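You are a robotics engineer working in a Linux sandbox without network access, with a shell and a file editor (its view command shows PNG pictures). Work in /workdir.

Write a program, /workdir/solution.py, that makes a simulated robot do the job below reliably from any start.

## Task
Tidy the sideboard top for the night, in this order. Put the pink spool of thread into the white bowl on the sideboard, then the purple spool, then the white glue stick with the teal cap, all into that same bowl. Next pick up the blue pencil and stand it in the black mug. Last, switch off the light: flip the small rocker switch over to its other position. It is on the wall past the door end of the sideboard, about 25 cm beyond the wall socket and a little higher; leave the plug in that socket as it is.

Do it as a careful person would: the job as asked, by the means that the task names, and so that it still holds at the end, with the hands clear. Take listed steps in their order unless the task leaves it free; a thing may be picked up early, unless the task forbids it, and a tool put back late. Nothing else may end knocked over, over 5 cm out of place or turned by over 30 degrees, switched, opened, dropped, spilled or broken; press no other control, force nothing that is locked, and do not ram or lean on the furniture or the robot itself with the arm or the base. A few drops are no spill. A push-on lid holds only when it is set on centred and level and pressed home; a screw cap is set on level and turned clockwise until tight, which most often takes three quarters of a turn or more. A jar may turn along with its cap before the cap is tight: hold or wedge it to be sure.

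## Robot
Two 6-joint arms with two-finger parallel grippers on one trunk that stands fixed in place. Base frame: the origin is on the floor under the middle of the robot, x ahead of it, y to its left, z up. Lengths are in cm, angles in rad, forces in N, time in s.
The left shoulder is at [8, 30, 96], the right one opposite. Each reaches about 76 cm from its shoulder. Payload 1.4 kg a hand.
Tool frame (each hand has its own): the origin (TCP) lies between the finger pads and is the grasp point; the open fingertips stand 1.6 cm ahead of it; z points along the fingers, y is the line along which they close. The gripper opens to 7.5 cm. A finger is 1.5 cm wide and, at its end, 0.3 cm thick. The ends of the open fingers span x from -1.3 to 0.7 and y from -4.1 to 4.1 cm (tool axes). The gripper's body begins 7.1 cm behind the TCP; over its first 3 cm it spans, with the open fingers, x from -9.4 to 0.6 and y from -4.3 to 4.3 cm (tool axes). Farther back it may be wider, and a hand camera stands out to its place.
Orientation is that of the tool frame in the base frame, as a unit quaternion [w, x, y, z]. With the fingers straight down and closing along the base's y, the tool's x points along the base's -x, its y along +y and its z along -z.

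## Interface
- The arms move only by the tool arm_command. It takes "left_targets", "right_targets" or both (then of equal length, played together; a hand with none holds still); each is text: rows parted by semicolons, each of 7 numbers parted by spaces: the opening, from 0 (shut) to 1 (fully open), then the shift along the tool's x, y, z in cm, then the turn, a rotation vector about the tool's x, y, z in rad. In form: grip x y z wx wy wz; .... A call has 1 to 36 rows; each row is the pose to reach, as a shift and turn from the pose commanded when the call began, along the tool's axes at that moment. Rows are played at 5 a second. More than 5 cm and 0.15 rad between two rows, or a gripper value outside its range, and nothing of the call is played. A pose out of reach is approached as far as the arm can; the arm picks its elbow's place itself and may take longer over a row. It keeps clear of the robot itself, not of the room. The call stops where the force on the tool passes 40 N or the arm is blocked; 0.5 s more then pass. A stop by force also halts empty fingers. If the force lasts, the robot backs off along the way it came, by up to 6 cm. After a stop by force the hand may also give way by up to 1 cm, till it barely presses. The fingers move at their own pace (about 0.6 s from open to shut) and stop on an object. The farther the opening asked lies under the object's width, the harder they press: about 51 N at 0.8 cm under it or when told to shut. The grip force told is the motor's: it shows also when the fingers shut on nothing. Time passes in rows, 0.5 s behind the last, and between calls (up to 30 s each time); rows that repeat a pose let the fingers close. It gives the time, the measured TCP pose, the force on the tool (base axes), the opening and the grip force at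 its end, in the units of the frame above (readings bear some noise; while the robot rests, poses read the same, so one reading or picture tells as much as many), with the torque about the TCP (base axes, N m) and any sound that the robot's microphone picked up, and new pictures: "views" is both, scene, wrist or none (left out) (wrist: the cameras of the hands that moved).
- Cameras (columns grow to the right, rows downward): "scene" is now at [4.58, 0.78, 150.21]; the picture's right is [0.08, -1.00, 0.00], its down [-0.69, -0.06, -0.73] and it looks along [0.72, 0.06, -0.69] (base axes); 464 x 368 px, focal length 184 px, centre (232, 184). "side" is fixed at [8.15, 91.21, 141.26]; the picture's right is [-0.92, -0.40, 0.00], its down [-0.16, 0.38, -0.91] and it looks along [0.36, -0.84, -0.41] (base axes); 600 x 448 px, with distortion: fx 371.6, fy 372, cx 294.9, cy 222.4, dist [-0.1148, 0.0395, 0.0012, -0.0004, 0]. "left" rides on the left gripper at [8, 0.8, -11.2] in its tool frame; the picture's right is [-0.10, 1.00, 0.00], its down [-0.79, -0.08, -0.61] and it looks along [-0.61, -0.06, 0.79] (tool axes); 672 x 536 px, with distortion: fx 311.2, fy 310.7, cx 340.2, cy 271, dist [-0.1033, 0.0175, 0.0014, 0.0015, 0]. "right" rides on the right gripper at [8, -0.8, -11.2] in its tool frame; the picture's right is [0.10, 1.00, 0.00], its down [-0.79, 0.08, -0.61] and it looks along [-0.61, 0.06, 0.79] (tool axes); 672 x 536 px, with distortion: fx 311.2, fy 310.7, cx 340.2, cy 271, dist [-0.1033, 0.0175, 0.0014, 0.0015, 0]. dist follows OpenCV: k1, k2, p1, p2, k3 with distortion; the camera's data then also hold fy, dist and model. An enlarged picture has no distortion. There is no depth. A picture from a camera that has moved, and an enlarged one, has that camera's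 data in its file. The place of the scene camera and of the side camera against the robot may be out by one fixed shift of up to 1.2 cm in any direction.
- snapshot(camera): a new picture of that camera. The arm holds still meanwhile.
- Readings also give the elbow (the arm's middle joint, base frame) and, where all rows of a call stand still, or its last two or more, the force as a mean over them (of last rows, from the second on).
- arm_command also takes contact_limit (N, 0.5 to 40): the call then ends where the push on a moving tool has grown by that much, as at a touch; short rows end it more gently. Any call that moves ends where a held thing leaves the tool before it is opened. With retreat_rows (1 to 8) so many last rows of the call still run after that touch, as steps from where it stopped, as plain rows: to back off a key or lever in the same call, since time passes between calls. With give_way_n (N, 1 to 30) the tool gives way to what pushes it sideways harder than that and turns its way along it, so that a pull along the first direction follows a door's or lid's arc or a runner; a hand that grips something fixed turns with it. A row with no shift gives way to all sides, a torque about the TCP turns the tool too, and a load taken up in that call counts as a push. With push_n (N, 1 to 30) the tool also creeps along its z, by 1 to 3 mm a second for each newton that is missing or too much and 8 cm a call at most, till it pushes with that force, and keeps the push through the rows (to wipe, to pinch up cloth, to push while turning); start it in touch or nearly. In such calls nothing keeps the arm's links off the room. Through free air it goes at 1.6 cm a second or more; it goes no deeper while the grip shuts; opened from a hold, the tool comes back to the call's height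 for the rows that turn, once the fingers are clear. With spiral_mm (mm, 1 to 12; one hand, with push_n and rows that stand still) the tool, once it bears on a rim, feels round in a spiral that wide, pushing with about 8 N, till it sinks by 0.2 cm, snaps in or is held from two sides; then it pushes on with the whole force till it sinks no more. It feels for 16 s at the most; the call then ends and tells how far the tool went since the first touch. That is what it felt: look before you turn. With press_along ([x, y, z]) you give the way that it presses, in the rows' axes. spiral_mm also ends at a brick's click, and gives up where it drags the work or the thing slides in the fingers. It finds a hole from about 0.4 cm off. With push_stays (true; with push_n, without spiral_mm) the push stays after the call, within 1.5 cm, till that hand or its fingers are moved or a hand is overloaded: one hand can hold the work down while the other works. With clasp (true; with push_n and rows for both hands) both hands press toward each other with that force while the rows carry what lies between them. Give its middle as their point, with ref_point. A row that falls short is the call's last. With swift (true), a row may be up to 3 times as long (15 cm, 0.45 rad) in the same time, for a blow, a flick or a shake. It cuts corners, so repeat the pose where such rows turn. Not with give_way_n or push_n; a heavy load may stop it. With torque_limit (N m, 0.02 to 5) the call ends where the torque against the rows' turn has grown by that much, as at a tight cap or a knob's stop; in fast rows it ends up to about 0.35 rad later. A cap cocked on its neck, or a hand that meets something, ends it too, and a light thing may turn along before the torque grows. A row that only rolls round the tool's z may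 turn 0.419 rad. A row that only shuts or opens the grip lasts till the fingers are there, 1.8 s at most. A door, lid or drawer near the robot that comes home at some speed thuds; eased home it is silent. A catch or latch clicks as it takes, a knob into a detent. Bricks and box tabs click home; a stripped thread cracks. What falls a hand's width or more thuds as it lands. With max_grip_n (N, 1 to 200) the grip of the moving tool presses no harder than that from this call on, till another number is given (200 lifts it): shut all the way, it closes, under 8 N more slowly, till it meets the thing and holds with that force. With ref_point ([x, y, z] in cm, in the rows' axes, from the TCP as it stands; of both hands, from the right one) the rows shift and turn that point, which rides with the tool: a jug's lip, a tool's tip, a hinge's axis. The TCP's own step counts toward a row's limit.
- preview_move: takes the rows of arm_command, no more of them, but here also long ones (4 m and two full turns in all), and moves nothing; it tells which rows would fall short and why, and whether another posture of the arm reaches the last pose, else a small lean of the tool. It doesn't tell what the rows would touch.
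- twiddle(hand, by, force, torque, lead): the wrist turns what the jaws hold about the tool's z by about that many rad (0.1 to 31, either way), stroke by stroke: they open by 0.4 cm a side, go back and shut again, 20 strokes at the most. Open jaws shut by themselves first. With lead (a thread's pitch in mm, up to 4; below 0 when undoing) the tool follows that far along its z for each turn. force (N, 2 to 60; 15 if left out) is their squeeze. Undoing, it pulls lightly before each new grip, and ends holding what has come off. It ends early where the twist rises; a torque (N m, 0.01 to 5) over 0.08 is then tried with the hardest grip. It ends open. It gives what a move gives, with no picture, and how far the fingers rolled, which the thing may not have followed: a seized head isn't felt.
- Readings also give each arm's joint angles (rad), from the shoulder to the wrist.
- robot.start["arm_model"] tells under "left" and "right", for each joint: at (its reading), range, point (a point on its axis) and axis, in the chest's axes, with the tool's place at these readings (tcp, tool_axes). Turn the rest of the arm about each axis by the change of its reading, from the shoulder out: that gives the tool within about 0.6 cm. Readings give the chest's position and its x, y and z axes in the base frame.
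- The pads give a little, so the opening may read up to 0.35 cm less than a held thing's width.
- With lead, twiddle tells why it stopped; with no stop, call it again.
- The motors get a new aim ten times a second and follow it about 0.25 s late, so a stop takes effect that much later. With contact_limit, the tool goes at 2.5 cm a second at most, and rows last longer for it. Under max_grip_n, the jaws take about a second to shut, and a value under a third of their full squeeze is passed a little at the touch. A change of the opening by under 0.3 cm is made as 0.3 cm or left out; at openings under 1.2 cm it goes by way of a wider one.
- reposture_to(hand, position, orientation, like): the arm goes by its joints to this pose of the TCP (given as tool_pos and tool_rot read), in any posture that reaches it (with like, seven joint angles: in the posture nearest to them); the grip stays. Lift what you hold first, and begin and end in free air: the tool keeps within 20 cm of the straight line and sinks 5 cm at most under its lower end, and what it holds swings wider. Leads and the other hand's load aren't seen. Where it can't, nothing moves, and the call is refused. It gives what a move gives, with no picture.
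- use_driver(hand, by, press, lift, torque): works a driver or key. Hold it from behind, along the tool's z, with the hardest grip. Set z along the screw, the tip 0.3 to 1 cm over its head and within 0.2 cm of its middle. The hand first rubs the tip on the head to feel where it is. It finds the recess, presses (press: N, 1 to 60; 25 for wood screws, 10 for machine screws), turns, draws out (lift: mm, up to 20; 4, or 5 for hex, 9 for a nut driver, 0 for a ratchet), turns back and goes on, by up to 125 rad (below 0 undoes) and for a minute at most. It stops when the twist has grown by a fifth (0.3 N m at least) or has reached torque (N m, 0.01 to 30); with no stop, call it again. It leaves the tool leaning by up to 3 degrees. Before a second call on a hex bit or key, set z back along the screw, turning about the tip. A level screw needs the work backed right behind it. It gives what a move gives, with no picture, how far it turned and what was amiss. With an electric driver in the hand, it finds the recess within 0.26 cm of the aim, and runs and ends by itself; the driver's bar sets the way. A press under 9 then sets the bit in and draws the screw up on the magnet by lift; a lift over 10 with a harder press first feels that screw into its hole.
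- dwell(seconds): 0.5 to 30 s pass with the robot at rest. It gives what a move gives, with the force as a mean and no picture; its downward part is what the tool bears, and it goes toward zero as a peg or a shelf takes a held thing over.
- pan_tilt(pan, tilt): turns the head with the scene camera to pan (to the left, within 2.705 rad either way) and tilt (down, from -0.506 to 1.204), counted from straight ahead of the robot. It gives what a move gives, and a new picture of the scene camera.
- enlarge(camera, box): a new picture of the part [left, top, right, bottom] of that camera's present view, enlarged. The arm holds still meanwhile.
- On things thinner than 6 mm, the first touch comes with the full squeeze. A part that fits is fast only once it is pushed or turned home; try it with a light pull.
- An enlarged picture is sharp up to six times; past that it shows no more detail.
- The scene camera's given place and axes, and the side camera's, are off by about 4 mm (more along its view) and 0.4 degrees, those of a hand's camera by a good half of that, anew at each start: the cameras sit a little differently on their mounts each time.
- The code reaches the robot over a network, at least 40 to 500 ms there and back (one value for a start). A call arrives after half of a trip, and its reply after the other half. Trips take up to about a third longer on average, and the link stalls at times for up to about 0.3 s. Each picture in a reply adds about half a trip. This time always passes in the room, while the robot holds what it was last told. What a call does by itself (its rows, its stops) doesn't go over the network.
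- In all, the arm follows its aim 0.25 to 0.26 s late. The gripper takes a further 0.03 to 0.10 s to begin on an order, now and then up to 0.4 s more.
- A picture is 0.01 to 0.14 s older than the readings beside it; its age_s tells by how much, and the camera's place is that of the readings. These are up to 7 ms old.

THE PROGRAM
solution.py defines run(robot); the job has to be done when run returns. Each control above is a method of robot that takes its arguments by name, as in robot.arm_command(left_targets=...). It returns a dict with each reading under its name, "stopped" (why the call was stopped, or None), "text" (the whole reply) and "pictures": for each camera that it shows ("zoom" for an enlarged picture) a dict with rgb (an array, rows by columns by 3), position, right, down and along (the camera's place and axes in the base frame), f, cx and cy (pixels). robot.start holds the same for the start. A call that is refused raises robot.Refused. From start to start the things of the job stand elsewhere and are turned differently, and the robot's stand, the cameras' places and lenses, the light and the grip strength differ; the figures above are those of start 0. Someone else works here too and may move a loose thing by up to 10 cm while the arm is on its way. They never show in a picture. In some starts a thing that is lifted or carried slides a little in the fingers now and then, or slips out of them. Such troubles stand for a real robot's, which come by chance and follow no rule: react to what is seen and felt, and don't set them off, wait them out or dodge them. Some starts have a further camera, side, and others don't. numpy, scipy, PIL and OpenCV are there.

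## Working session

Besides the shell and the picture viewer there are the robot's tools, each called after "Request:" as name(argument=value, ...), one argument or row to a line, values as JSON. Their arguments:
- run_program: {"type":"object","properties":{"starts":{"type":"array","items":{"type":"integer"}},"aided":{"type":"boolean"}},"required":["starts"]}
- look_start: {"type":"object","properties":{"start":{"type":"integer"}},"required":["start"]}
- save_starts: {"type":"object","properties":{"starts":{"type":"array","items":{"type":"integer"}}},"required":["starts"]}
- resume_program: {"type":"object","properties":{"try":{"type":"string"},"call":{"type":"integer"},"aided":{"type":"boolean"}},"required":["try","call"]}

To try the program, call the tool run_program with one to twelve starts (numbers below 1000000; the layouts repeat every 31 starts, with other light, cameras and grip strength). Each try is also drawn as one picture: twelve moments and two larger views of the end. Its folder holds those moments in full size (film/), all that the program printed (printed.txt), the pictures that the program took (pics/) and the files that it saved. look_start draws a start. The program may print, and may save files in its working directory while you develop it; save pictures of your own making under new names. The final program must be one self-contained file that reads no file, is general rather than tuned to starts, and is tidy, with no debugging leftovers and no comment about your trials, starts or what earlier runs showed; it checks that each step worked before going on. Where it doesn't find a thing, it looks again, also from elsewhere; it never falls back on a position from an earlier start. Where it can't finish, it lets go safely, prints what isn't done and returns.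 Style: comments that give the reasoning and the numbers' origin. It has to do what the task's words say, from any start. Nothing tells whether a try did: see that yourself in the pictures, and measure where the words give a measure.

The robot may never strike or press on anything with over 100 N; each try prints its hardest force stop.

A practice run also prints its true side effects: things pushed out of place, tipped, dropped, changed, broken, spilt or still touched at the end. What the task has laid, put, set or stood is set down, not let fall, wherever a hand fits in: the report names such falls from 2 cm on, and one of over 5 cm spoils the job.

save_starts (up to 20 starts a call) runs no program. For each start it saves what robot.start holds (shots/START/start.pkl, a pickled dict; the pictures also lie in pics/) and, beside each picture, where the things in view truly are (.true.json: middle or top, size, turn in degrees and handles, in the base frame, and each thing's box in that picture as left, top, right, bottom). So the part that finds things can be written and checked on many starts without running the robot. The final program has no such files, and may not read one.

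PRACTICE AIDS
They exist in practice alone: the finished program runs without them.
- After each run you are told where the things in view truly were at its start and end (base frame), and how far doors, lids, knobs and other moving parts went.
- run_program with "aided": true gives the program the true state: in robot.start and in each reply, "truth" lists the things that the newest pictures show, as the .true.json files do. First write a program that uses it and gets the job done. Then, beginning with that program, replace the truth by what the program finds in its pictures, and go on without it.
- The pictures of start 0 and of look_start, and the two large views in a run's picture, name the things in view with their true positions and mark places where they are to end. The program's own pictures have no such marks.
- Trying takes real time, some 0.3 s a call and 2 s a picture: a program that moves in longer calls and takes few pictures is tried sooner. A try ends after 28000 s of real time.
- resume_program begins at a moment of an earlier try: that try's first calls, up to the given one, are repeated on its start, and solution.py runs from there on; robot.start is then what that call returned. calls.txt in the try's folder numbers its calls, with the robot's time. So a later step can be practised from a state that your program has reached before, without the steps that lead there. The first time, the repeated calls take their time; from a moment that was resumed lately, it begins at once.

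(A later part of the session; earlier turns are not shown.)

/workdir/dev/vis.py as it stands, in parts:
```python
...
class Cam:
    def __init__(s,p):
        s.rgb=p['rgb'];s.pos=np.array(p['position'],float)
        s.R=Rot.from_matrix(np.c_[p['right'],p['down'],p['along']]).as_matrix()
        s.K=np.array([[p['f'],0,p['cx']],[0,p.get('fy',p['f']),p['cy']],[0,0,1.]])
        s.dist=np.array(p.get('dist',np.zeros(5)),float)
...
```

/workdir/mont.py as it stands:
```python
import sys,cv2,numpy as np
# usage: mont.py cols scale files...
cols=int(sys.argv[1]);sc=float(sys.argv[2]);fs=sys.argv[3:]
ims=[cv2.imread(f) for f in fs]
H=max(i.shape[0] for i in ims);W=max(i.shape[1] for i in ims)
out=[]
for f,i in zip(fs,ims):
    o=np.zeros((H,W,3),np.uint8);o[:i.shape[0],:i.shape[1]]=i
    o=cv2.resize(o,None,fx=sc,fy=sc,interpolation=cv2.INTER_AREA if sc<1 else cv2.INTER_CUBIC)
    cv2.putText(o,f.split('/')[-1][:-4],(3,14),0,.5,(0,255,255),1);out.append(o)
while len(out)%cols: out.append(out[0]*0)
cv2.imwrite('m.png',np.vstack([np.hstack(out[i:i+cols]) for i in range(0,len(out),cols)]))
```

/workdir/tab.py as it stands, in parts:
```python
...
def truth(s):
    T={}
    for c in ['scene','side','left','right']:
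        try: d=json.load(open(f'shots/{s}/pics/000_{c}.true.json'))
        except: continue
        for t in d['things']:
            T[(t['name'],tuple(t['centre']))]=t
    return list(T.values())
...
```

View /workdir/m.png

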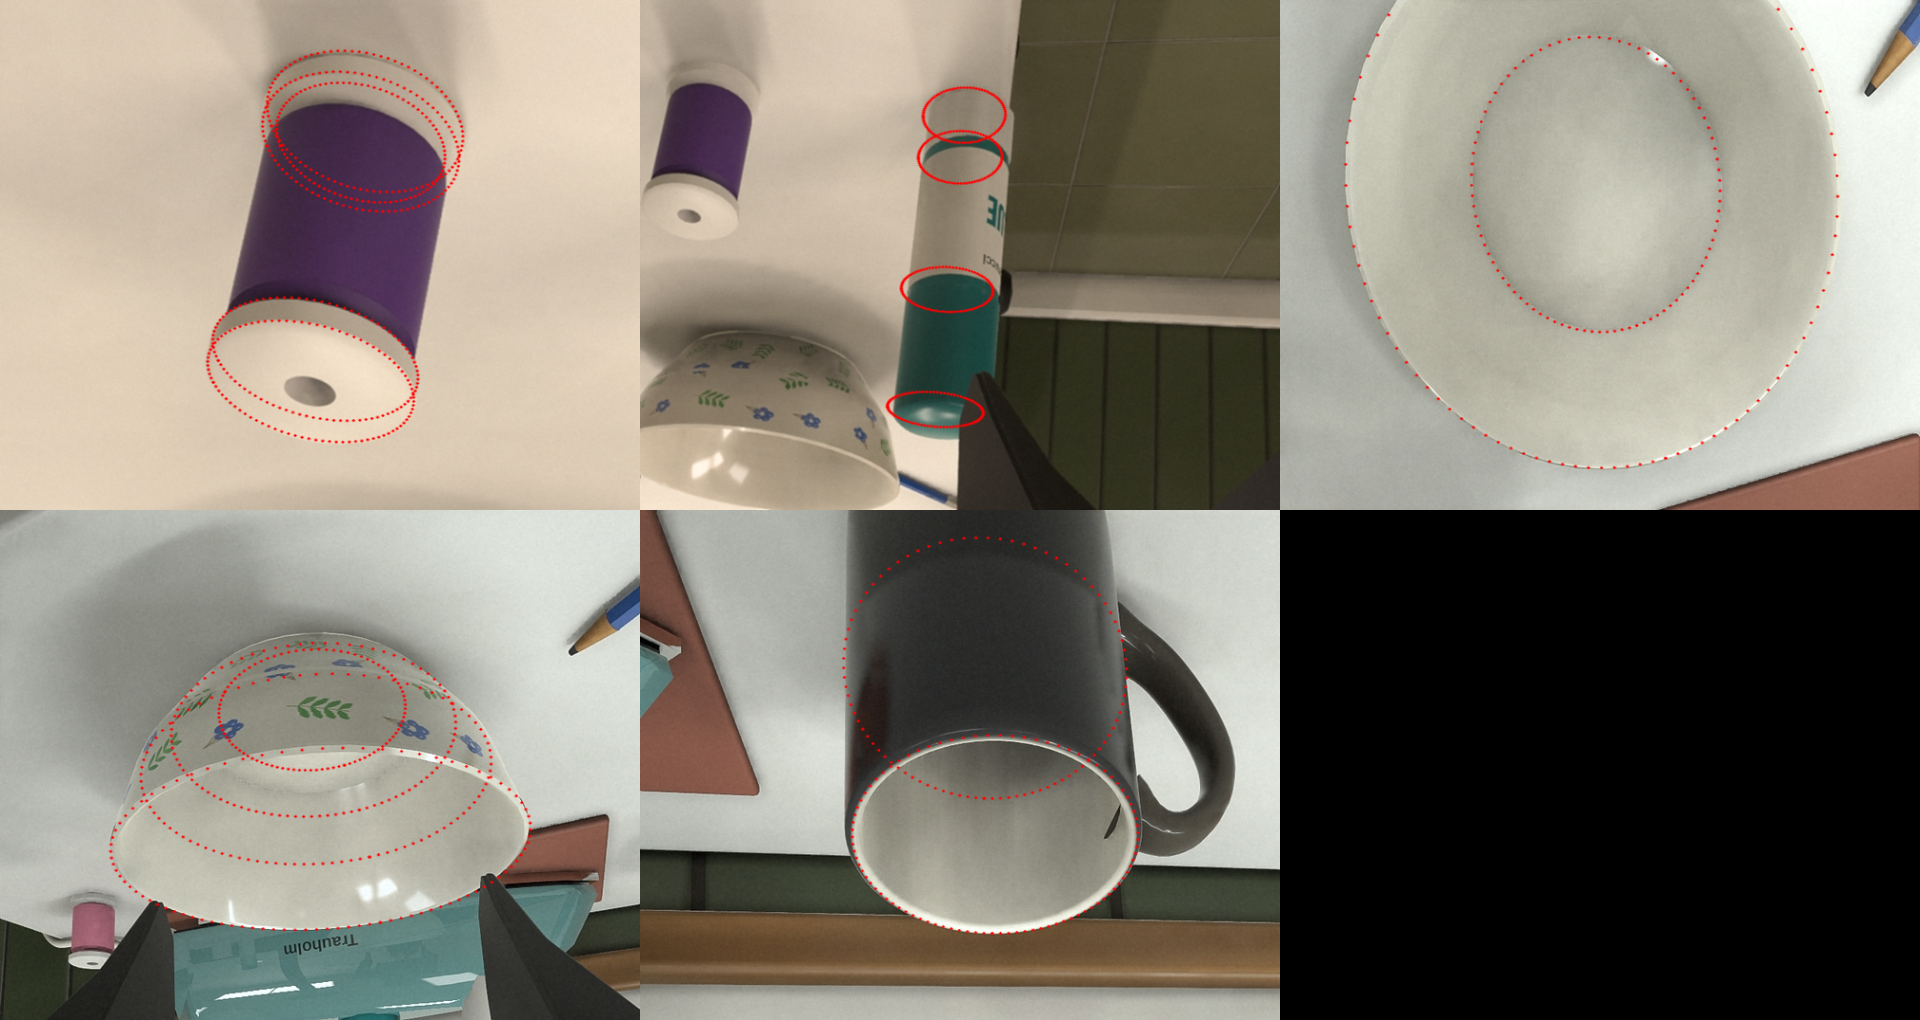

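```bash
cd /workdir; df -h . | tail -1; cat > dev/p1_sight.py <<'E'
"""Tidy the sideboard: spools and glue stick into the bowl, pencil into the mug, light off.

The head camera surveys the top before every step and checks it afterwards. It is good to
about 1.5 cm, so the last centimetres are steered by the hand's own camera. The hand is truly
turned by several degrees against its readings; the room's straight edges tell by how much.
Lengths are in cm and angles in rad, in the base frame, unless a comment says otherwise.
"""
from dataclasses import dataclass, replace
from itertools import product

import cv2
import numpy as np
from scipy.spatial.transform import Rotation

UP = np.array([0.0, 0.0, 1.0])
TOP = 80.0  # the sideboard's height; the hand cameras refine it from the sizes of things


@dataclass(frozen=True)
class Shape:
    """A round thing's measured size, and the colour by which it is told."""
    radius: float
    length: float
    hue: tuple = ()  # degrees, from and to, after white balance
    saturation: float = 0.0  # the least that still counts as that colour
    parts: tuple = ()  # (radius, from, to) along the axis from the middle; the coloured one first


PINK, PURPLE, GLUE = "pink spool", "purple spool", "glue stick"
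PENCIL, BOWL, MUG, IRON = "pencil", "bowl", "mug", "iron"
FOR_THE_BOWL = (PINK, PURPLE, GLUE)
SPOOL_PARTS = ((1.22, -1.6, 1.6), (1.4, 1.65, 2.15), (1.4, -2.15, -1.65))
SHAPES = {
    PINK: Shape(1.4, 4.3, (318, 358), 0.25, SPOOL_PARTS),
    PURPLE: Shape(1.4, 4.3, (250, 305), 0.3, SPOOL_PARTS),
    GLUE: Shape(1.25, 9.7, (155, 200), 0.5, ((1.2, 1.05, 4.75), (1.2, -4.85, 1.05))),
    PENCIL: Shape(0.4, 17.2, (205, 245), 0.3),
    BOWL: Shape(7.05, 6.1),
    MUG: Shape(3.85, 9.5),
    IRON: Shape(5.75, 28.0, (150, 205), 0.17),  # radius: half its width
}
BOWL_PROFILE = np.array([(0, 0.8), (4.2, 0.9), (6.0, 3.3), (6.9, 6.1)])  # inside: radius, height
MUG_FLOOR = 1.0  # height of the mug's inner floor
MUG_HANDLE = 7.7  # how far the handle stands out from the mug's axis
PENCIL_PAINT = 13.2  # length of the blue part, which ends 1.6 cm short of the point
GLUE_RING = (1.2, -3.4, -2.9)  # a teal ring near the glue stick's foot, given like a part
PLATE = 8.4  # side of the switch's square plate
ROCKER = (4.3, 5.5)  # the rocker's width and height
ROCKER_PROUD = 0.9  # how far its middle stands out from the plate


@dataclass(frozen=True)
class Thing:
    """Where a thing is. The axis points to a glue stick's cap and to a pencil's point."""
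    centre: np.ndarray
    axis: np.ndarray
    score: float = 1.0  # how well the picture matched, 0 to 1

    def shifted(self, shift):
        return replace(self, centre=self.centre + shift)

    @property
    def upright(self):
        return abs(self.axis[2]) > 0.9


class Setback(Exception):
    """A step went wrong in a way that a fresh look and a new attempt may mend."""


# ---------------------------------------------------------------- geometry

def norm(vectors):
    return np.linalg.norm(vectors, axis=-1)


def unit(vectors):
    return vectors / np.maximum(norm(vectors), 1e-9)[..., None]


def flat(vectors):
    return vectors * np.array([1.0, 1.0, 0.0])


def heading(angle):
    return np.stack([np.cos(angle), np.sin(angle), np.zeros_like(angle)], -1)


def bearing(vectors):
    return np.arctan2(vectors[..., 1], vectors[..., 0])


def turn(rotation_vector):
    return Rotation.from_rotvec(rotation_vector).as_matrix()


def turn_vector(matrix):
    return Rotation.from_matrix(matrix).as_rotvec()


def grid(*values):
    """All combinations of the values, one array for each argument."""
    return [column.ravel() for column in np.meshgrid(*values, indexing="ij")]


def hand_axes(yaw, tilt):
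    """Tool axes that close level, the fingers swung from straight down by tilt towards yaw."""
    angles = np.stack(np.broadcast_arrays(yaw, -tilt), -1)
    return Rotation.from_euler("ZY", angles).as_matrix() @ np.diag([-1.0, 1.0, -1.0])


def hand_spheres(opening):
    """The hand as spheres (x, y, z, radius) in tool axes: left finger, right finger, the rest."""
    finger = []
    for back in np.arange(0.15, 8.5, 0.8):
        # A finger is a wedge: flat on the camera's side, widening at 42 degrees on the other,
        # and thickening from 0.3 cm at the tip to 2.3 cm at the root.
        radius = min(0.15 + 0.14 * back, 1.15)
        far = -9.7 if back > 7 else -0.8 - 0.9 * back
        for x in np.linspace(0.7 - radius, far + radius, 2 + int(back / 1.6)):
            finger.append((x, opening / 2 + radius, 1.6 - back, radius))
    finger = np.array(finger)
    body = [(x, y, -8.6, 1.5) for x in (-7.9, -5.6, -3.2, -0.9) for y in (-2.8, 0, 2.8)]
    wrist = [(-4.4, 0, -12.5, 3.2), (-4.4, 0, -17.5, 5.0), (-4.4, 0, -23.0, 6.5)]
    camera = [(x, 0, -12.6, 0.9) for x in (0, 2, 4, 6)] + [(8.6, 0, -12.4, 2.4)]
    return finger, finger * [1, -1, 1, 1], np.array(body + wrist + camera)


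def thing_spheres(name, thing):
    """A cylinder as spheres: small ones round the edges of its ends, large ones along it."""
    shape, half = SHAPES[name], SHAPES[name].length / 2
    across = unit(np.cross(thing.axis, [0.3, 0.9, 0.1]))
    ring = turn(np.outer(np.arange(8) * np.pi / 4, thing.axis)) @ across * shape.radius
    spheres = [(*(thing.centre + end * thing.axis + offset), 0.0)
               for end in (-half, half) for offset in ring]
    for along in np.linspace(-1, 1, int(shape.length)) * (half - shape.radius):
        spheres.append((*(thing.centre + along * thing.axis), shape.radius))
    return np.array(spheres)


# ---------------------------------------------------------------- pictures

class View:
    """A picture without lens distortion, and the camera that took it."""

    def __init__(self, picture):
        self.rgb = picture["rgb"]
        self.position = np.array(picture["position"], float)
        axes = np.column_stack([picture["right"], picture["down"], picture["along"]])
        self.axes = Rotation.from_matrix(axes).as_matrix()
        self.raw_size = np.array(self.rgb.shape[1::-1])
        self.lens = np.array([[picture["f"], 0, picture["cx"] - 0.5],
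                              [0, picture.get("fy", picture["f"]), picture["cy"] - 0.5],
                              [0, 0, 1.0]])
        self.raw_lens = self.lens.copy()
        self.distortion = np.array(picture.get("dist", np.zeros(5)), float)
        self.blind = np.zeros(self.rgb.shape[:2], np.uint8)  # where the room isn't seen
        if self.distortion.any():
            margin = self.raw_size // 16  # straightened, the picture is that much larger
            self.lens[:2, 2] += margin
            maps = cv2.initUndistortRectifyMap(self.raw_lens, self.distortion, None, self.lens,
                                               tuple(self.raw_size + 2 * margin), cv2.CV_32FC1)
            self.rgb = cv2.remap(self.rgb, *maps, cv2.INTER_LINEAR, None, cv2.BORDER_REPLICATE)
            self.blind = cv2.remap(self.blind, *maps, cv2.INTER_NEAREST, None,
                                   cv2.BORDER_CONSTANT, 1)
        self.hsv = self._balanced_hsv()

    def _balanced_hsv(self):
        """Top and walls are white, so the brightest unclipped pixels show the colour cast."""
        pixels = self.rgb[::4, ::4].reshape(-1, 3).astype(float)
        pale = pixels[(pixels.max(1) < 250) & (pixels.min(1) > 0.65 * pixels.max(1))]
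        white = np.ones(3) * 255
        if len(pale) > 50:
            white = np.median(pale[pale.sum(1) >= np.percentile(pale.sum(1), 60)], 0)
        smooth = cv2.GaussianBlur(self.rgb.astype(np.float32), (0, 0), 0.7)
        return cv2.cvtColor((smooth / np.maximum(white, 1)).astype(np.float32), cv2.COLOR_RGB2HSV)

    def coloured(self, shape):
        hue, saturation, value = cv2.split(self.hsv)
        return ((hue > shape.hue[0]) & (hue < shape.hue[1]) & (saturation > shape.saturation)
                & (saturation * value > 0.08))  # near black, hue is only noise

    def project(self, points):
        seen = (points - self.position) @ self.axes @ self.lens.T
        return seen[..., :2] / np.maximum(seen[..., 2:], 0.1)

    def rays(self, pixels):
        pixels = np.concatenate([pixels, np.ones_like(pixels[..., :1])], -1)
        return unit(pixels @ np.linalg.inv(self.lens).T @ self.axes.T)

    def at_height(self, pixels, height):
        """Where the pixels' rays meet a level plane; far away if they never do."""
        rays = self.rays(pixels)
        reach = (height - self.position[2]) / np.where(rays[..., 2] == 0, 1e-9, rays[..., 2])
        return self.position + rays * np.where(reach > 0, reach, 1e4)[..., None]

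    def sample(self, image, points, outside):
        pixels = np.clip(self.project(points), -9, 9999).astype(np.float32)[None]
        return cv2.remap(image, pixels, None, cv2.INTER_NEAREST, None, cv2.BORDER_CONSTANT,
                         outside)[0]

    def box_round(self, centre, half):
        """The box, in the camera's own pixels, that holds a block with these half sizes."""
        corners = centre + np.array(list(product((-1, 1), repeat=3))) * half
        local = (corners - self.position) @ self.axes
        local[:, 2] = np.maximum(local[:, 2], 1)
        pixels = cv2.projectPoints(local, np.zeros(3), np.zeros(3), self.raw_lens,
                                   self.distortion)[0][:, 0]
        low = np.clip(pixels.min(0), 0, self.raw_size - 24)
        high = np.clip(pixels.max(0), low + 24, self.raw_size)
        return [int(value) for value in (*low, *high)]

    def mask_out(self, spheres):
        """Mark the outline of these spheres (base frame) as blind."""
        depth = (spheres[:, :3] - self.position) @ self.axes[:, 2]
        spheres, depth = spheres[depth > 2], depth[depth > 2]
        if len(spheres):
            size = (spheres[:, 3] + 0.25) * self.lens[0, 0] / depth  # 0.25: the mount's play
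            ring = heading(np.arange(8) * np.pi / 4)[:, :2]
            points = self.project(spheres[:, :3])[:, None] + size[:, None, None] * ring
            hull = cv2.convexHull(points.reshape(-1, 2).astype(np.int32))
            cv2.fillConvexPoly(self.blind, hull, 1)

    def flattened(self, origin, first, second, half, cell):
        """The picture and its blind parts as they lie on a plane, and each cell's place."""
        count = np.ceil(np.array(half) / cell).astype(int)
        corner = origin - cell * (count[0] * first + count[1] * second)
        plane = np.column_stack([cell * first, cell * second, corner - self.position])
        to_picture = self.axes.T @ plane
        size, flags = tuple(2 * count + 1), cv2.INTER_LINEAR | cv2.WARP_INVERSE_MAP
        image = cv2.warpPerspective(self.rgb.astype(np.float32), self.lens @ to_picture, size,
                                    flags=flags, borderMode=cv2.BORDER_REPLICATE)
        blind = cv2.warpPerspective(self.blind.astype(np.float32), self.lens @ to_picture, size,
                                    flags=flags, borderValue=1) > 0
        cells = np.dstack([*np.meshgrid(*map(np.arange, size)), np.ones(size[::-1])])
        return image, blind | (cells @ to_picture[2] < 1), self.position + cells @ plane.T


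def align_with_room(view, room, guesses, doubt):
    """The turn of the camera that makes the picture's edges run along the room's three axes.

    An edge runs along an axis when the plane through it and the camera holds that axis. The
    best of the guessed rotation vectors is refined; doubt (rad) holds it near to no turn
    about any axis on which the edges say little.
    """
    grey = (255 * (cv2.cvtColor(view.rgb, cv2.COLOR_RGB2GRAY) / 255) ** 0.6).astype(np.uint8)
    found = cv2.createLineSegmentDetector(quant=1.0).detect(grey)[0]
    if found is None:
        return np.eye(3)
    ends = found.reshape(-1, 2, 2).astype(float)
    length = norm(ends[:, 1] - ends[:, 0])
    column, row = np.clip(ends.mean(1), 0, np.array(grey.shape[::-1]) - 1).astype(int).T
    keep = (length > 22) & (cv2.dilate(view.blind, np.ones((9, 9)))[row, column] == 0)
    rays, length = view.rays(ends[keep]), length[keep]
    if len(length) < 8:
        return np.eye(3)
    normals = unit(np.cross(rays[:, 0], rays[:, 1]))
    # An edge's ends are good to 0.3 px; the coarse search also allows for its 1 degree steps.
    miss = np.abs(room.T @ turn(guesses) @ normals.T).min(1)
    votes = (length * np.exp(-0.5 * (miss / np.hypot(0.6 / length, 0.008)) ** 2)).sum(1)
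    correction = turn(guesses[np.argmax(votes * np.exp(-0.02 * (norm(guesses) / doubt) ** 2))])
    noise = np.hypot(0.3 / length, 0.002)
    for cutoff in (3.0,) * 5 + (1.5,) * 7:
        turned = normals @ correction.T
        axis = room.T[np.abs(turned @ room).argmin(1)]
        miss, slope = (turned * axis).sum(1), np.cross(turned, axis)
        weighted = slope.T / (noise * (1 + (miss / noise / cutoff) ** 2)) ** 2
        step = np.linalg.solve(weighted @ slope + np.eye(3) / doubt ** 2,
                               weighted @ miss + turn_vector(correction) / doubt ** 2)
        correction = turn(-step) @ correction
    return correction


# ---------------------------------------------------------------- finding things

def ray_entry(origin, rays, thing, part):
    """How far along each ray it enters one cylindrical part of a thing; inf if it doesn't."""
    radius, start, end = part
    offset = origin - thing.centre
    height, climb = offset @ thing.axis, rays @ thing.axis + 1e-9
    offset, across = offset - height * thing.axis, rays - np.outer(climb, thing.axis)
    a, b = (across ** 2).sum(1) + 1e-12, across @ offset
    root = np.sqrt(np.maximum(b * b - a * (offset @ offset - radius ** 2), 0))
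    lids = (start - height) / climb, (end - height) / climb
    entry = np.maximum((-b - root) / a, np.minimum(*lids))
    return np.where(entry < np.minimum((-b + root) / a, np.maximum(*lids)), entry, np.inf)


class Patch:
    """One blob of a thing's colour, against which poses of that thing are tried."""

    def __init__(self, view, shape, blob):
        self.view, self.shape = view, shape
        left, top, width, height = cv2.boundingRect(blob)
        side = 1.1 * max(width, height)  # leaves room for a part that is hidden
        steps = np.linspace(-side, side, int(np.clip(2 * side, 50, 150)))
        pixels = np.column_stack(grid(left + width / 2 + steps, top + height / 2 + steps))
        lookup = pixels.astype(np.float32)[None]
        self.seen = cv2.remap(blob.astype(np.float32), lookup, None, cv2.INTER_LINEAR)[0] > 0.5
        blind = cv2.remap(view.blind, lookup, None, cv2.INTER_NEAREST, None,
                          cv2.BORDER_CONSTANT, 1)[0]
        self.open = self.seen | (blind == 0)
        self.pixels, self.rays = pixels, view.rays(pixels)

    def drawn(self, thing):
        """Which of the samples would show the coloured part."""
        entries = [ray_entry(self.view.position, self.rays, thing, p) for p in self.shape.parts]
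        return (entries[0] < np.min(entries[1:], 0)) & self.open

    def fit(self, axis, height, by_size=False):
        """Slide the thing, its middle at this height, until its picture lies on the blob.

        With by_size it also moves along the line of sight until the two are equally large.
        """
        middle = self.pixels[self.seen].mean(0)
        to_colour = np.mean(self.shape.parts[0][1:]) * axis
        thing = Thing(self.view.at_height(middle, height + to_colour[2]) - to_colour, axis, 0.0)
        for _ in range(8 if by_size else 2):
            drawn = self.drawn(thing)
            if not drawn.any():
                return thing
            colour = thing.centre + to_colour
            wanted = self.view.project(colour) + middle - self.pixels[drawn].mean(0)
            moved = self.view.at_height(wanted, colour[2])
            if by_size:
                reach = norm(colour - self.view.position) * np.sqrt(drawn.sum() / self.seen.sum())
                moved = self.view.position + reach * self.view.rays(wanted)
            thing = thing.shifted(moved - colour)
        drawn = self.drawn(thing)
        return replace(thing, score=(drawn & self.seen).sum() / (drawn | self.seen).sum())


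def patches(view, name):
    """The largest blobs of a thing's colour."""
    shape = SHAPES[name]
    mask = view.coloured(shape).astype(np.uint8)
    outlines = cv2.findContours(mask, cv2.RETR_EXTERNAL, cv2.CHAIN_APPROX_SIMPLE)[0]
    for outline in sorted(outlines, key=cv2.contourArea, reverse=True)[:6]:
        if cv2.contourArea(outline) >= 12:
            # A cap is convex, so its hull restores what a highlight takes out of it.
            outline = cv2.convexHull(outline) if name == GLUE else outline
            yield Patch(view, shape, cv2.drawContours(np.zeros_like(mask), [outline], 0, 1, -1))


def cap_first(view, thing):
    """A lying glue stick's cap looks alike both ways round; the ring tells where its foot is."""
    to_cap = np.mean(SHAPES[GLUE].parts[0][1:]) * thing.axis
    ways = thing, replace(thing, centre=thing.centre + 2 * to_cap, axis=-thing.axis)
    teal = view.coloured(replace(SHAPES[GLUE], saturation=0.15)).astype(np.uint8)
    along, across = grid(np.linspace(GLUE_RING[1] - 0.6, 0.3, 30), np.linspace(-1, 1, 11))

    def marks(way):
        points = way.centre + np.outer(along, way.axis) + np.outer(across, np.cross(UP, way.axis))
        return view.sample(teal, points + 0.6 * UP, 0).sum()
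    return max(ways, key=marks)


def find_cylinder(view, name, floor, allowed):
    """A spool or the glue stick, standing or lying on a floor, at a place that is allowed."""
    shape, found = SHAPES[name], []
    for patch in patches(view, name):
        standing = patch.fit(UP, floor + shape.length / 2)
        if allowed(standing.centre):
            found.append((standing.score + 0.08, standing))  # in doubt, it still stands
        if standing.score < 0.85:
            def lying(angles):
                fits = [patch.fit(heading(angle), floor + shape.radius) for angle in angles]
                return max(fits, key=lambda thing: thing.score)
            best = lying(np.arange(12) * np.pi / 12)
            if best.score > 0.4:
                best = lying(bearing(best.axis) + np.radians(np.arange(-9, 10, 3)))
                best = cap_first(view, best) if name == GLUE else best
                if allowed(best.centre):
                    found.append((best.score, best))
    best = max(found, key=lambda pair: pair[0], default=(0, None))[1]
    return best if best and best.score > 0.4 else None


def size_up(view, name, thing):
    """Refine a cylinder's place in all three directions from an enlarged picture."""
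    fits = [patch.fit(thing.axis, thing.centre[2], by_size=True) for patch in patches(view, name)]
    # Only a whole, well matched blob tells the distance.
    return max((fit for fit in fits if fit.score > 0.88 and norm(fit.centre - thing.centre) < 3),
               key=lambda fit: fit.score, default=None)


def find_pencil(view, floor):
    """The pencil lying on a floor: the longest straight, thin run of blue."""
    shape = SHAPES[PENCIL]
    pixels = np.argwhere(view.coloured(shape))[:, ::-1].astype(float)
    points = view.at_height(pixels, floor + shape.radius)
    points = points[norm(points - view.position) < 130]
    # One point for each 2 mm cell, so that near and far parts weigh alike.
    points = np.unique(np.round(points / 0.2), axis=0) * 0.2
    if len(points) < 30:
        return None
    best = np.zeros(len(points), bool)
    for first, second in np.random.default_rng(0).choice(points, (200, 2)):
        if 3 < norm(second - first) < PENCIL_PAINT:
            offset, axis = points - (first + second) / 2, unit(second - first)
            on_line = (norm(np.cross(offset, axis)) < 0.55) & (norm(offset) < 0.7 * PENCIL_PAINT)
            best = max(best, on_line, key=np.sum)
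    if best.sum() < 30:
        return None
    for _ in range(2):
        middle = points[best].mean(0)
        axis = unit(flat(np.linalg.svd(points[best] - middle, full_matrices=False)[2][0]))
        along = (points - middle) @ axis
        best = (norm(np.cross(points - middle, axis)) < 0.75) & (abs(along) < 0.65 * PENCIL_PAINT)
    low, high = np.percentile(along[best], (0.5, 99.5))
    covered = len(np.unique(np.round(along[best] / 0.5))) * 0.5
    if covered < 0.5 * PENCIL_PAINT or abs(high - low - PENCIL_PAINT) > 2:
        return None
    middle = flat(middle + axis * (low + high) / 2) + (floor + shape.radius) * UP
    # Bare wood follows the paint at the point, a grey ferrule at the other end.
    beyond = np.outer((high - low) / 2 + np.linspace(0.2, 0.9, 8), axis)
    warmth = np.ascontiguousarray(view.hsv[..., 1] * (abs(view.hsv[..., 0] - 30) < 25))
    if view.sample(warmth, middle - beyond, 0).sum() > view.sample(warmth, middle + beyond, 0).sum():
        axis = -axis
    centre = middle + axis * (PENCIL_PAINT / 2 + 1.6 - shape.length / 2)
    return Thing(centre, axis, min(covered / PENCIL_PAINT, 1.0))


def match_outline(view, origin, first, second, half, outline, contrast, cell):
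    """Where on a plane the picture's edges best follow an outline, and how well (0 to 1).

    The outline holds (first, second, direction of the normal) for each of its points. Edges
    count by their direction, light to dark or dark to light, and fully from contrast (a
    change of brightness by that share for each cell) on. That finds white against white.
    """
    size = int(abs(outline[:, :2]).max() / cell) + 2
    image, blind, places = view.flattened(origin, first, second, np.add(half, size * cell), cell)
    image = cv2.GaussianBlur(np.log(image + 25), (0, 0), 1.0)
    slope = cv2.Scharr(image, -1, 1, 0, scale=1 / 32) + 1j * cv2.Scharr(image, -1, 0, 1, scale=1 / 32)
    seen = 1 - cv2.dilate(blind.astype(np.float32), np.ones((5, 5)))
    edges = seen * (slope ** 2).mean(2) / ((abs(slope) ** 2).mean(2) + contrast ** 2)
    column, row = (np.round(outline[:, :2] / cell).astype(int) + size).T

    def along_outline(field, weights):
        template = np.zeros((2 * size + 1,) * 2, np.float32)
        np.add.at(template, (row, column), weights / len(outline))
        return cv2.matchTemplate(field.astype(np.float32), template, cv2.TM_CCORR)
    score = (along_outline(edges.real, np.cos(2 * outline[:, 2]))
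             + along_outline(edges.imag, np.sin(2 * outline[:, 2])))
    score /= np.maximum(along_outline(seen, np.ones(len(outline))), 0.6)  # hidden parts abstain
    row, column = np.unravel_index(score.argmax(), score.shape)
    return places[row + size, column + size], float(score.max())


def find_vessel(view, name, floor, near, half, heights=(0.0,)):
    """The bowl or the mug, by the circle of its rim, within half (x, y) of a place."""
    shape = SHAPES[name]
    angles = np.linspace(0, 2 * np.pi, 180, endpoint=False)
    circle = np.column_stack([shape.radius * heading(angles)[:, :2], angles])
    contrast = 0.006 if name == BOWL else 0.05  # white on white; black on white
    fits = [match_outline(view, flat(near) + (floor + shape.length + extra) * UP, *np.eye(3)[:2],
                          half, circle, contrast, 0.15) for extra in heights]
    rim, score = max(fits, key=lambda fit: fit[1])
    # The mug's wall is black on the camera's side, and the bowl's isn't.
    facing = bearing(view.position - rim) + np.linspace(-0.8, 0.8, 9)
    wall = rim + shape.radius * heading(facing) - 3 * UP
    dark = np.median(view.sample(np.ascontiguousarray(view.hsv[..., 2]), wall, 0.35)) <= 0.35
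    if score < 0.3 or (name == MUG and not dark):
        return None
    return Thing(rim - shape.length / 2 * UP, UP, score)


def find_iron(view, floor):
    """The iron, the one tall obstacle: by far the largest teal thing on the top."""
    mask = cv2.morphologyEx(view.coloured(SHAPES[IRON]).astype(np.uint8), cv2.MORPH_OPEN,
                            np.ones((3, 3)))
    count, labels, stats, _ = cv2.connectedComponentsWithStats(mask)
    for label in 1 + np.argsort(-stats[1:count, cv2.CC_STAT_AREA])[:3]:
        # What shows of its body is 4.5 cm above the top on average.
        points = view.at_height(np.argwhere(labels == label)[:, ::-1].astype(float), floor + 4.5)
        middle = points.mean(0)
        axis = np.linalg.svd(points - middle, full_matrices=False)[2][0]
        low, high = np.percentile((points - middle) @ axis, (1, 99))
        if 0.6 < (high - low) / SHAPES[IRON].length < 1.4:
            return Thing(flat(middle + axis * (low + high) / 2) + floor * UP, unit(flat(axis)))
    return None


def find_plate(view, room, near, half, depths, cell):
    """The middle of the switch's plate on a wall ahead; its known size tells the depth."""
    along = np.linspace(-0.46, 0.46, 40) * PLATE
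    square = np.array([point for side, value in product((-PLATE / 2, PLATE / 2), along)
                       for point in ((side, value, 0), (value, side, np.pi / 2))])
    sight = (near - view.position) / ((near - view.position) @ room[:, 0])
    fits = [match_outline(view, near + depth * sight, room[:, 1], UP, half, square, 0.04, cell)
            for depth in depths]
    scores = np.array([score for _, score in fits])
    if scores.max() < 0.45:
        return None
    # An edge is some cells wide, so several depths match nearly alike: take their middle.
    weights = np.maximum(scores - 0.93 * scores.max(), 0)
    return Thing(np.average([place for place, _ in fits], 0, weights), room[:, 0], scores.max())


def dark_frames(view):
    """Pixels that may show the switch: a dark frame round a light middle, on a light wall."""
    value = view.hsv[..., 2]
    dark = (value < 0.75 * cv2.morphologyEx(value, cv2.MORPH_CLOSE, np.ones((45, 45))))
    outlines, links = cv2.findContours(dark.astype(np.uint8), cv2.RETR_CCOMP,
                                       cv2.CHAIN_APPROX_SIMPLE)
    frames = []
    for outline, link in zip(outlines, links[0] if outlines else ()):
        area = cv2.contourArea(outline)
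        if link[3] < 0 and area > 60:
            hull = cv2.convexHull(outline)
            inside = cv2.fillConvexPoly(np.zeros(dark.shape, np.uint8), hull, 1) > 0
            size = cv2.minAreaRect(outline)[1]
            if area > 0.45 * size[0] * size[1] and min(size) > 0.55 * max(size):
                frames.append((abs(dark[inside].mean() - 0.65), np.argwhere(inside).mean(0)[::-1],
                               inside.sum()))
    return [frame[1:] for frame in sorted(frames, key=lambda frame: frame[0]) if frame[0] < 0.25]


def rocker_lean(view, room, plate):
    """By how much the rocker's upper half stands out farther than its lower half.

    Seen from one side, the white rocker's far edge lies the farther out on the dark plate the
    more it stands out. Returns None unless the rocker is seen whole and from the side.
    """
    cell = 0.04
    image, _, places = view.flattened(plate.centre, room[:, 1], UP, (PLATE / 2,) * 2, cell)
    grey = cv2.GaussianBlur(image.mean(2), (0, 0), 1.0)
    sight = (plate.centre - view.position) @ room
    if abs(sight[1]) < 0.15 * sight[0]:
        return None
    grey = grey if sight[1] > 0 else grey[:, ::-1]  # now the far edge is at high columns
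    middle = grey.shape[0] // 2
    shift = int(ROCKER_PROUD * sight[2] / sight[0] / cell)
    rows = middle + shift + np.arange(-int(2.0 / cell), int(2.0 / cell) + 1)
    columns = slice(middle + int(1.5 / cell), middle + int(3.4 / cell))
    drop = -np.gradient(grey, axis=1)[rows, columns]
    weights = np.maximum(drop - 0.6 * drop.max(1, keepdims=True), 0) + 1e-9
    edge = (weights * np.arange(drop.shape[1])).sum(1) / weights.sum(1)
    slope, start = np.polyfit(rows, edge, 1)
    if np.median(abs(edge - start - slope * rows)) * cell > 0.06 or drop.max(1).mean() < 2:
        return None
    return slope * ROCKER[1] * sight[0] / abs(sight[1])
E
cat > dev/t3.py <<'E'
import sys,pickle,time; sys.path.insert(0,'/workdir'); from tab import truth
from p1_sight import *
np.set_printoptions(precision=2,suppress=True,linewidth=160)
E=[];H=[];TW=[]
for s in range(40):
    st=pickle.load(open(f'shots/{s}/start.pkl','rb'));T={t['name']:t for t in truth(s)}
    v=View(st['pictures']['scene'])
    c=align_with_room(v,np.eye(3),np.outer(np.radians(np.arange(-40,41)),UP),1.0);H.append(np.degrees(turn_vector(c)))
    i=find_iron(v,80);E.append(np.r_[i.centre[:2]-T['iron']['centre'][:2],np.degrees(bearing(i.axis))%180-90] if i else [99,99,99])
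    fr=dark_frames(v);pu=v.project(np.array(T['light switch rocker']['centre']))
    if not fr or norm(fr[0][0]-pu)>6: print(s,'frames',fr,pu)
    for h in('left','right'):
        v=View(st['pictures'][h]);p=np.array(st[h+'_tool_pos']);q=st[h+'_tool_rot'];R=Rotation.from_quat(q,scalar_first=True).as_matrix()
        for g in hand_spheres(7.5): v.mask_out(np.c_[p+g[:,:3]@R.T,g[:,3]]) if len(g)>30 else v.mask_out(np.c_[p+g[:14,:3]@R.T,g[:14,3]])
        G=np.radians(np.column_stack(grid(*[np.arange(-11,12)]*3)))
        c=align_with_room(v,np.eye(3),G,.1);TW.append(R.T@np.degrees(turn_vector(c)))
        if s==3: im=v.rgb.copy();im[v.blind>0,2]=255;cv2.imwrite(f'{h}.png',im[...,::-1])
print('scene',np.mean(H,0),np.std(H,0),np.abs(H).max(0));E=np.array(E);print('iron',E.mean(0),E.std(0),E.min(0),E.max(0));TW=np.array(TW);print(TW.mean(0),TW.std(0),abs(TW).max(0))
log=pickle.load(open('runs/003_start0/log.pkl','rb'))
for r in log:
    if 'zoom' in r.get('pictures',{}) and r['pictures']['zoom']['rgb'].shape[1]==464:
        v=View(r['pictures']['zoom']);t=time.time()
        for n in FOR_THE_BOWL: print(n,find_cylinder(v,n,80,lambda c:True))
        print(find_pencil(v,80))
        for n in(BOWL,MUG):print(n,find_vessel(v,n,80,np.array([48,15,0.]),(26,40)))
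        print(time.time()-t)
log=pickle.load(open('runs/005_start0/log.pkl','rb'))
for r in log:
    if 'zoom' in r.get('pictures',{}) and r['pictures']['zoom']['rgb'].shape[1]==464:
        v=View(r['pictures']['zoom']);p=find_plate(v,np.eye(3),np.array([73,-30,120.]),(3,3),np.arange(-10,10.1,.5),.08);print(p,rocker_lean(v,np.eye(3),p))
E
python3 dev/t3.py; python3 mont.py 2 0.8 left.png right.png
```

```text
/dev/vda        252G  1.7G   80G   3% /
3 frames [(array([451.76, 284.75]), np.int64(863)), (array([346.05,  97.86]), np.int64(711)), (array([421.82, 235.34]), np.int64(6583)), (array([ 24.76, 312.85]), np.int64(934)), (array([282.98, 270.4 ]), np.int64(821)), (array([ 38.21, 342.5 ]), np.int64(105))] [346.38 100.22]
11 frames [(array([453.36, 259.36]), np.int64(684)), (array([340.47,  66.73]), np.int64(942)), (array([416.75, 212.79]), np.int64(8316)), (array([275.74, 248.91]), np.int64(452)), (array([278.88, 220.84]), np.int64(929)), (array([ 74.64, 284.13]), np.int64(444))] [342.67  65.24]
12 frames [(array([449.8 , 278.41]), np.int64(783)), (array([320.88, 105.58]), np.int64(719)), (array([413.33, 235.11]), np.int64(8202)), (array([181.99, 258.19]), np.int64(136))] [321.19 108.8 ]
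15 frames [(array([431.16, 268.59]), np.int64(5884)), (array([341.45, 123.33]), np.int64(504)), (array([370.29, 362.32]), np.int64(109)), (array([230.67, 223.01]), np.int64(212)), (array([278.97, 266.39]), np.int64(950)), (array([  8.64, 217.  ]), np.int64(256)), (array([ 78.1 , 274.31]), np.int64(936))] [342.12 126.09]
29 frames [(array([451.85, 322.8 ]), np.int64(813)), (array([303.23, 125.83]), np.int64(483)), (array([419.8 , 264.66]), np.int64(7027)), (array([207.62, 264.86]), np.int64(232)), (array([263.64, 293.26]), np.int64(1394)), (array([134.97, 300.22]), np.int64(94)), (array([ 67.94, 300.11]), np.int64(88))] [304.04 127.17]
30 frames [(array([351.33,  91.53]), np.int64(836)), (array([426.76, 231.89]), np.int64(6539)), (array([ 74.6 , 271.27]), np.int64(256)), (array([ 11.51, 285.44]), np.int64(108))] [347.2   96.26]
35 frames [(array([128.17, 308.78]), np.int64(1845)), (array([334.41,  81.74]), np.int64(641)), (array([ 61.47, 289.67]), np.int64(1964)), (array([275.91, 239.12]), np.int64(632)), (array([113.61, 247.83]), np.int64(340)), (array([43.5 ,  8.49]), np.int64(307)), (array([412.96, 199.34]), np.int64(6668)), (array([208.6 ,   9.09]), np.int64(231))] [334.46  81.19]
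36 frames [(array([321.82,  81.46]), np.int64(614)), (array([403.6 , 183.52]), np.int64(7238)), (array([404.54, 216.99]), np.int64(230)), (array([240.94, 230.55]), np.int64(121)), (array([ 47.12, 318.3 ]), np.int64(1386)), (array([189.74,  11.34]), np.int64(317))] [317.98  87.38]
39 frames [(array([349.34,  46.47]), np.int64(1109)), (array([434.28, 193.39]), np.int64(6388)), (array([ 20.7 , 236.08]), np.int64(93)), (array([229.76, 248.39]), np.int64(760))] [348.74  53.33]
scene [0.08 0.16 0.09] [0.39 0.38 0.24] [0.79 1.31 0.78]
iron [-0.64 -1.43 -4.98] [0.86 0.67 1.22] [-2.44 -3.31 -7.61] [ 0.87 -0.04 -2.37]
[ 0.08  0.16 -0.25] [1.25 2.48 2.74] [3.78 6.88 7.17]
pink spool Thing(centre=array([55.54,  0.08, 82.15]), axis=array([0., 0., 1.]), score=np.float64(0.7422434367541766))
purple spool Thing(centre=array([43.05, -0.55, 82.15]), axis=array([0., 0., 1.]), score=np.float64(0.6138107416879796))
glue stick Thing(centre=array([73.39, 13.51, 81.25]), axis=array([-0.16,  0.99,  0.  ]), score=np.float64(0.8390092879256966))
Thing(centre=array([39.57, 36.22, 80.4 ]), axis=array([ 0.6, -0.8,  0. ]), score=0.7196969696969697)
bowl Thing(centre=array([44.85, 19.65, 83.05]), axis=array([0., 0., 1.]), score=0.7604431509971619)
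mug Thing(centre=array([63.15, 39.45, 84.75]), axis=array([0., 0., 1.]), score=0.6803144216537476)
0.1601545810699463
pink spool Thing(centre=array([55.5 ,  0.09, 82.15]), axis=array([0., 0., 1.]), score=np.float64(0.9232954545454546))
purple spool Thing(centre=array([43.07, -0.53, 82.15]), axis=array([0., 0., 1.]), score=np.float64(0.801829268292683))
glue stick Thing(centre=array([68.96, 15.26, 81.25]), axis=array([0.97, 0.26, 0.  ]), score=np.float64(0.6391752577319587))
None
bowl Thing(centre=array([41.4 , 15.45, 83.05]), axis=array([0., 0., 1.]), score=0.5174638628959656)
mug None
0.1391301155090332
Thing(centre=array([ 74.94, -29.97, 120.16]), axis=array([1., 0., 0.]), score=np.float64(0.9188567996025085)) 0.6230511782070441
Thing(centre=array([ 75.16, -30.06, 120.07]), axis=array([1., 0., 0.]), score=np.float64(0.9259554147720337)) 0.6372306276849433
```

View /workdir/m.png

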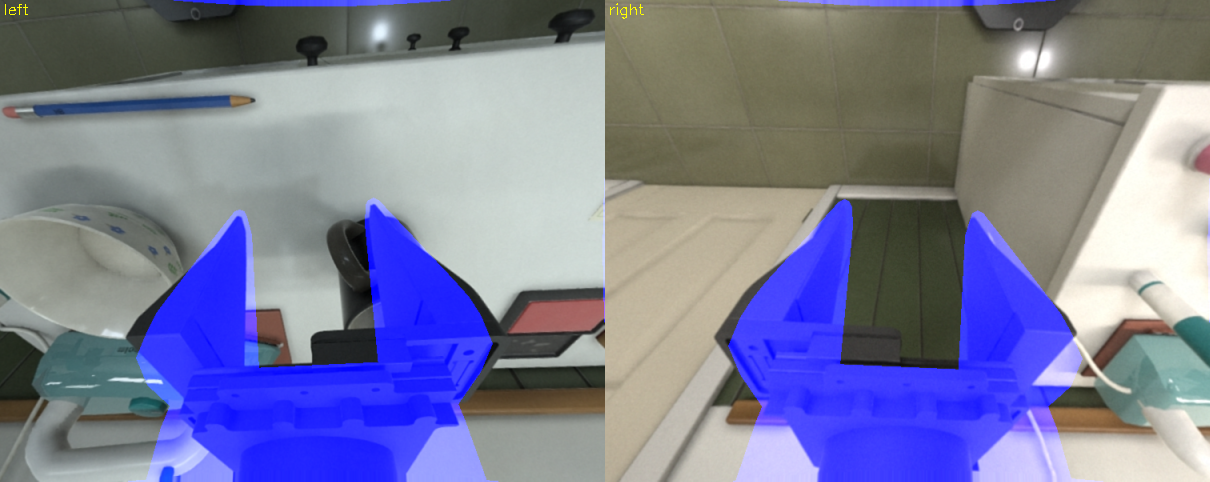

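```bash
cd /workdir; cat > dev/t4.py <<'E'
import sys,pickle,time,json; sys.path.insert(0,'/workdir')
from p1_sight import *
def load(f):
    p=json.load(open(f+'.json'));p['rgb']=cv2.imread(f+'.png')[...,::-1].copy();return View(p)
out=[]
for f in ['runs/003_start0/pics/006_zoom','runs/004_start0/pics/019_right','shots/3/pics/000_left']:
    v=load(f);H,S,V=cv2.split(v.hsv)
    teal=(H>150)&(H<205)&(S*V>.04)
    c=cv2.applyColorMap((np.clip(S,0,1)*255).astype(np.uint8),cv2.COLORMAP_JET);c[~teal]=v.rgb[~teal][:,::-1]//2
    for n,col in[(PINK,(255,0,255)),(PURPLE,(255,255,255)),(PENCIL,(0,128,255))]: c[v.coloured(SHAPES[n])]=col
    c[:12,:256]=cv2.applyColorMap(np.arange(256,dtype=np.uint8)[None],cv2.COLORMAP_JET)
    out.append(cv2.resize(c,(600,480),interpolation=cv2.INTER_NEAREST))
cv2.imwrite('m.png',np.hstack(out))
E
python3 dev/t4.py
```

```text
(no output)
```

View /workdir/m.png

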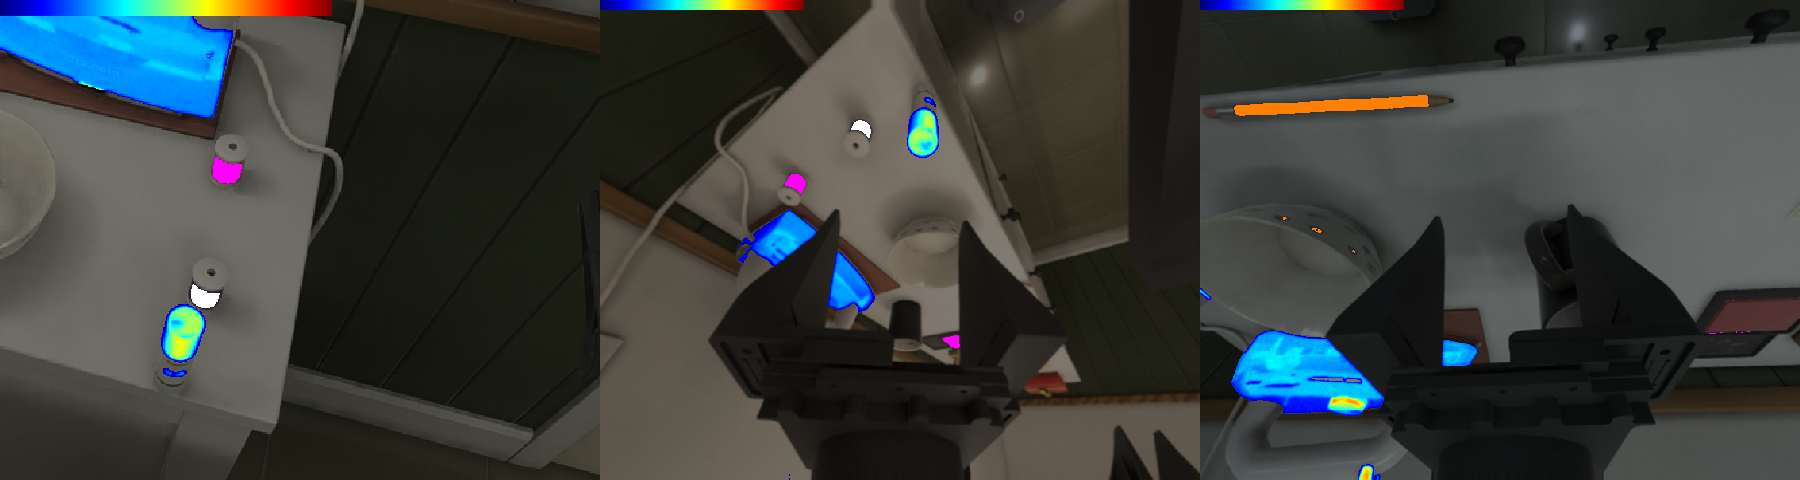

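```bash
cd /workdir; cat > dev/t5.py <<'E'
import sys,pickle,time,json; sys.path.insert(0,'/workdir')
from p1_sight import *
from collections import defaultdict
np.set_printoptions(precision=2,suppress=True,linewidth=160)
S=defaultdict(list)
for s in range(40):
    st=pickle.load(open(f'shots/{s}/start.pkl','rb'))
    for c,p in st['pictures'].items():
        T=json.load(open(f'shots/{s}/pics/000_{c}.true.json'))['things']
        q=dict(p);q.pop('dist',None);v=View(q)
        for t in T:
            if 'box' not in t: continue
            l,u,r,b=t['box'];x=v.hsv[max(u,0):b+1,max(l,0):r+1].reshape(-1,3)
            if not len(x):continue
            h=x[:,0].copy();h[h<60]+=360
            for nm,key,lo,hi in[('pink','thread spool',315,358),('purple','thread spool',240,310),('cap','glue stick',150,205),('iron','iron',150,205),('pencil','pencil',200,250),('pad','ink pad',330,390),('mat','silicone iron rest',340,400)]:
                if t['name']!=key: continue
                k=(h>lo)&(h<hi)&(x[:,1]>.15)&(x[:,1]*x[:,2]>.08)
                if k.sum()<(15 if c in('scene','side') else 100):continue
                S[nm,'hand' if c in('left','right') else c].append([np.median(h[k]),*np.percentile(x[k,1],(25,50,85)),np.median(x[k,2])])
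for k in sorted(S):
    a=np.array(S[k]);print(k,len(a),'min',a.min(0),'med',np.median(a,0),'max',a.max(0))
E
python3 dev/t5.py
```

```text
('cap', 'hand') 22 min [179.5    0.2    0.27   0.35   0.4 ] med [187.98   0.33   0.48   0.57   0.62] max [195.76   0.47   0.59   0.65   0.98]
('cap', 'scene') 40 min [181.57   0.21   0.32   0.41   0.53] med [184.44   0.26   0.37   0.46   0.59] max [186.53   0.34   0.42   0.52   0.71]
('cap', 'side') 39 min [180.44   0.22   0.28   0.44   0.41] med [182.38   0.3    0.45   0.56   0.47] max [184.82   0.36   0.5    0.62   0.55]
('iron', 'hand') 80 min [181.65   0.21   0.24   0.29   0.55] med [186.7    0.26   0.29   0.33   0.8 ] max [197.89   0.3    0.32   0.38   1.15]
('iron', 'scene') 40 min [183.07   0.25   0.27   0.3    0.69] med [184.89   0.26   0.28   0.31   0.79] max [187.02   0.28   0.3    0.33   0.87]
('iron', 'side') 40 min [182.18   0.19   0.22   0.27   0.56] med [185.4    0.22   0.26   0.3    0.68] max [188.81   0.26   0.28   0.34   0.86]
('mat', 'hand') 80 min [363.99   0.28   0.3    0.33   0.4 ] med [371.42   0.35   0.39   0.42   0.6 ] max [373.06   0.43   0.45   0.47   0.78]
('mat', 'scene') 40 min [370.03   0.21   0.3    0.38   0.54] med [372.37   0.25   0.34   0.41   0.64] max [374.07   0.3    0.38   0.43   0.76]
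('mat', 'side') 40 min [370.4    0.22   0.29   0.37   0.49] med [372.23   0.33   0.41   0.43   0.6 ] max [376.21   0.39   0.43   0.52   0.72]
('pad', 'hand') 40 min [358.47   0.31   0.37   0.38   0.62] med [360.12   0.39   0.42   0.43   0.92] max [361.23   0.46   0.48   0.51   1.15]
('pad', 'scene') 33 min [359.6    0.22   0.24   0.31   0.63] med [360.8    0.37   0.48   0.56   0.84] max [361.99   0.45   0.54   0.6    1.01]
('pad', 'side') 35 min [357.03   0.22   0.23   0.25   0.49] med [360.52   0.48   0.54   0.56   0.94] max [366.12   0.58   0.63   0.65   1.04]
('pencil', 'hand') 40 min [220.44   0.26   0.39   0.52   0.55] med [221.78   0.37   0.51   0.6    0.64] max [223.19   0.45   0.59   0.71   0.8 ]
('pencil', 'scene') 20 min [220.02   0.16   0.16   0.17   0.5 ] med [225.47   0.17   0.19   0.22   0.62] max [233.17   0.22   0.31   0.42   0.79]
('pencil', 'side') 38 min [215.78   0.17   0.18   0.19   0.53] med [222.33   0.22   0.31   0.43   0.65] max [225.8    0.25   0.42   0.61   0.84]
('pink', 'hand') 45 min [329.5    0.28   0.34   0.36   0.53] med [334.05   0.34   0.36   0.37   0.87] max [345.43   0.37   0.39   0.4    1.04]
('pink', 'scene') 36 min [337.81   0.17   0.2    0.28   0.58] med [342.69   0.2    0.24   0.32   0.73] max [346.3    0.23   0.3    0.38   0.91]
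('pink', 'side') 37 min [339.79   0.17   0.19   0.24   0.51] med [343.27   0.23   0.32   0.38   0.72] max [350.81   0.29   0.37   0.4    0.85]
('purple', 'hand') 35 min [261.04   0.24   0.39   0.47   0.36] med [262.67   0.42   0.5    0.52   0.6 ] max [268.59   0.46   0.53   0.56   0.79]
('purple', 'scene') 21 min [257.81   0.18   0.22   0.33   0.38] med [268.46   0.21   0.29   0.43   0.45] max [273.25   0.25   0.38   0.52   0.59]
('purple', 'side') 33 min [263.81   0.2    0.3    0.39   0.36] med [268.05   0.28   0.42   0.51   0.44] max [272.35   0.32   0.47   0.54   0.5 ]
```

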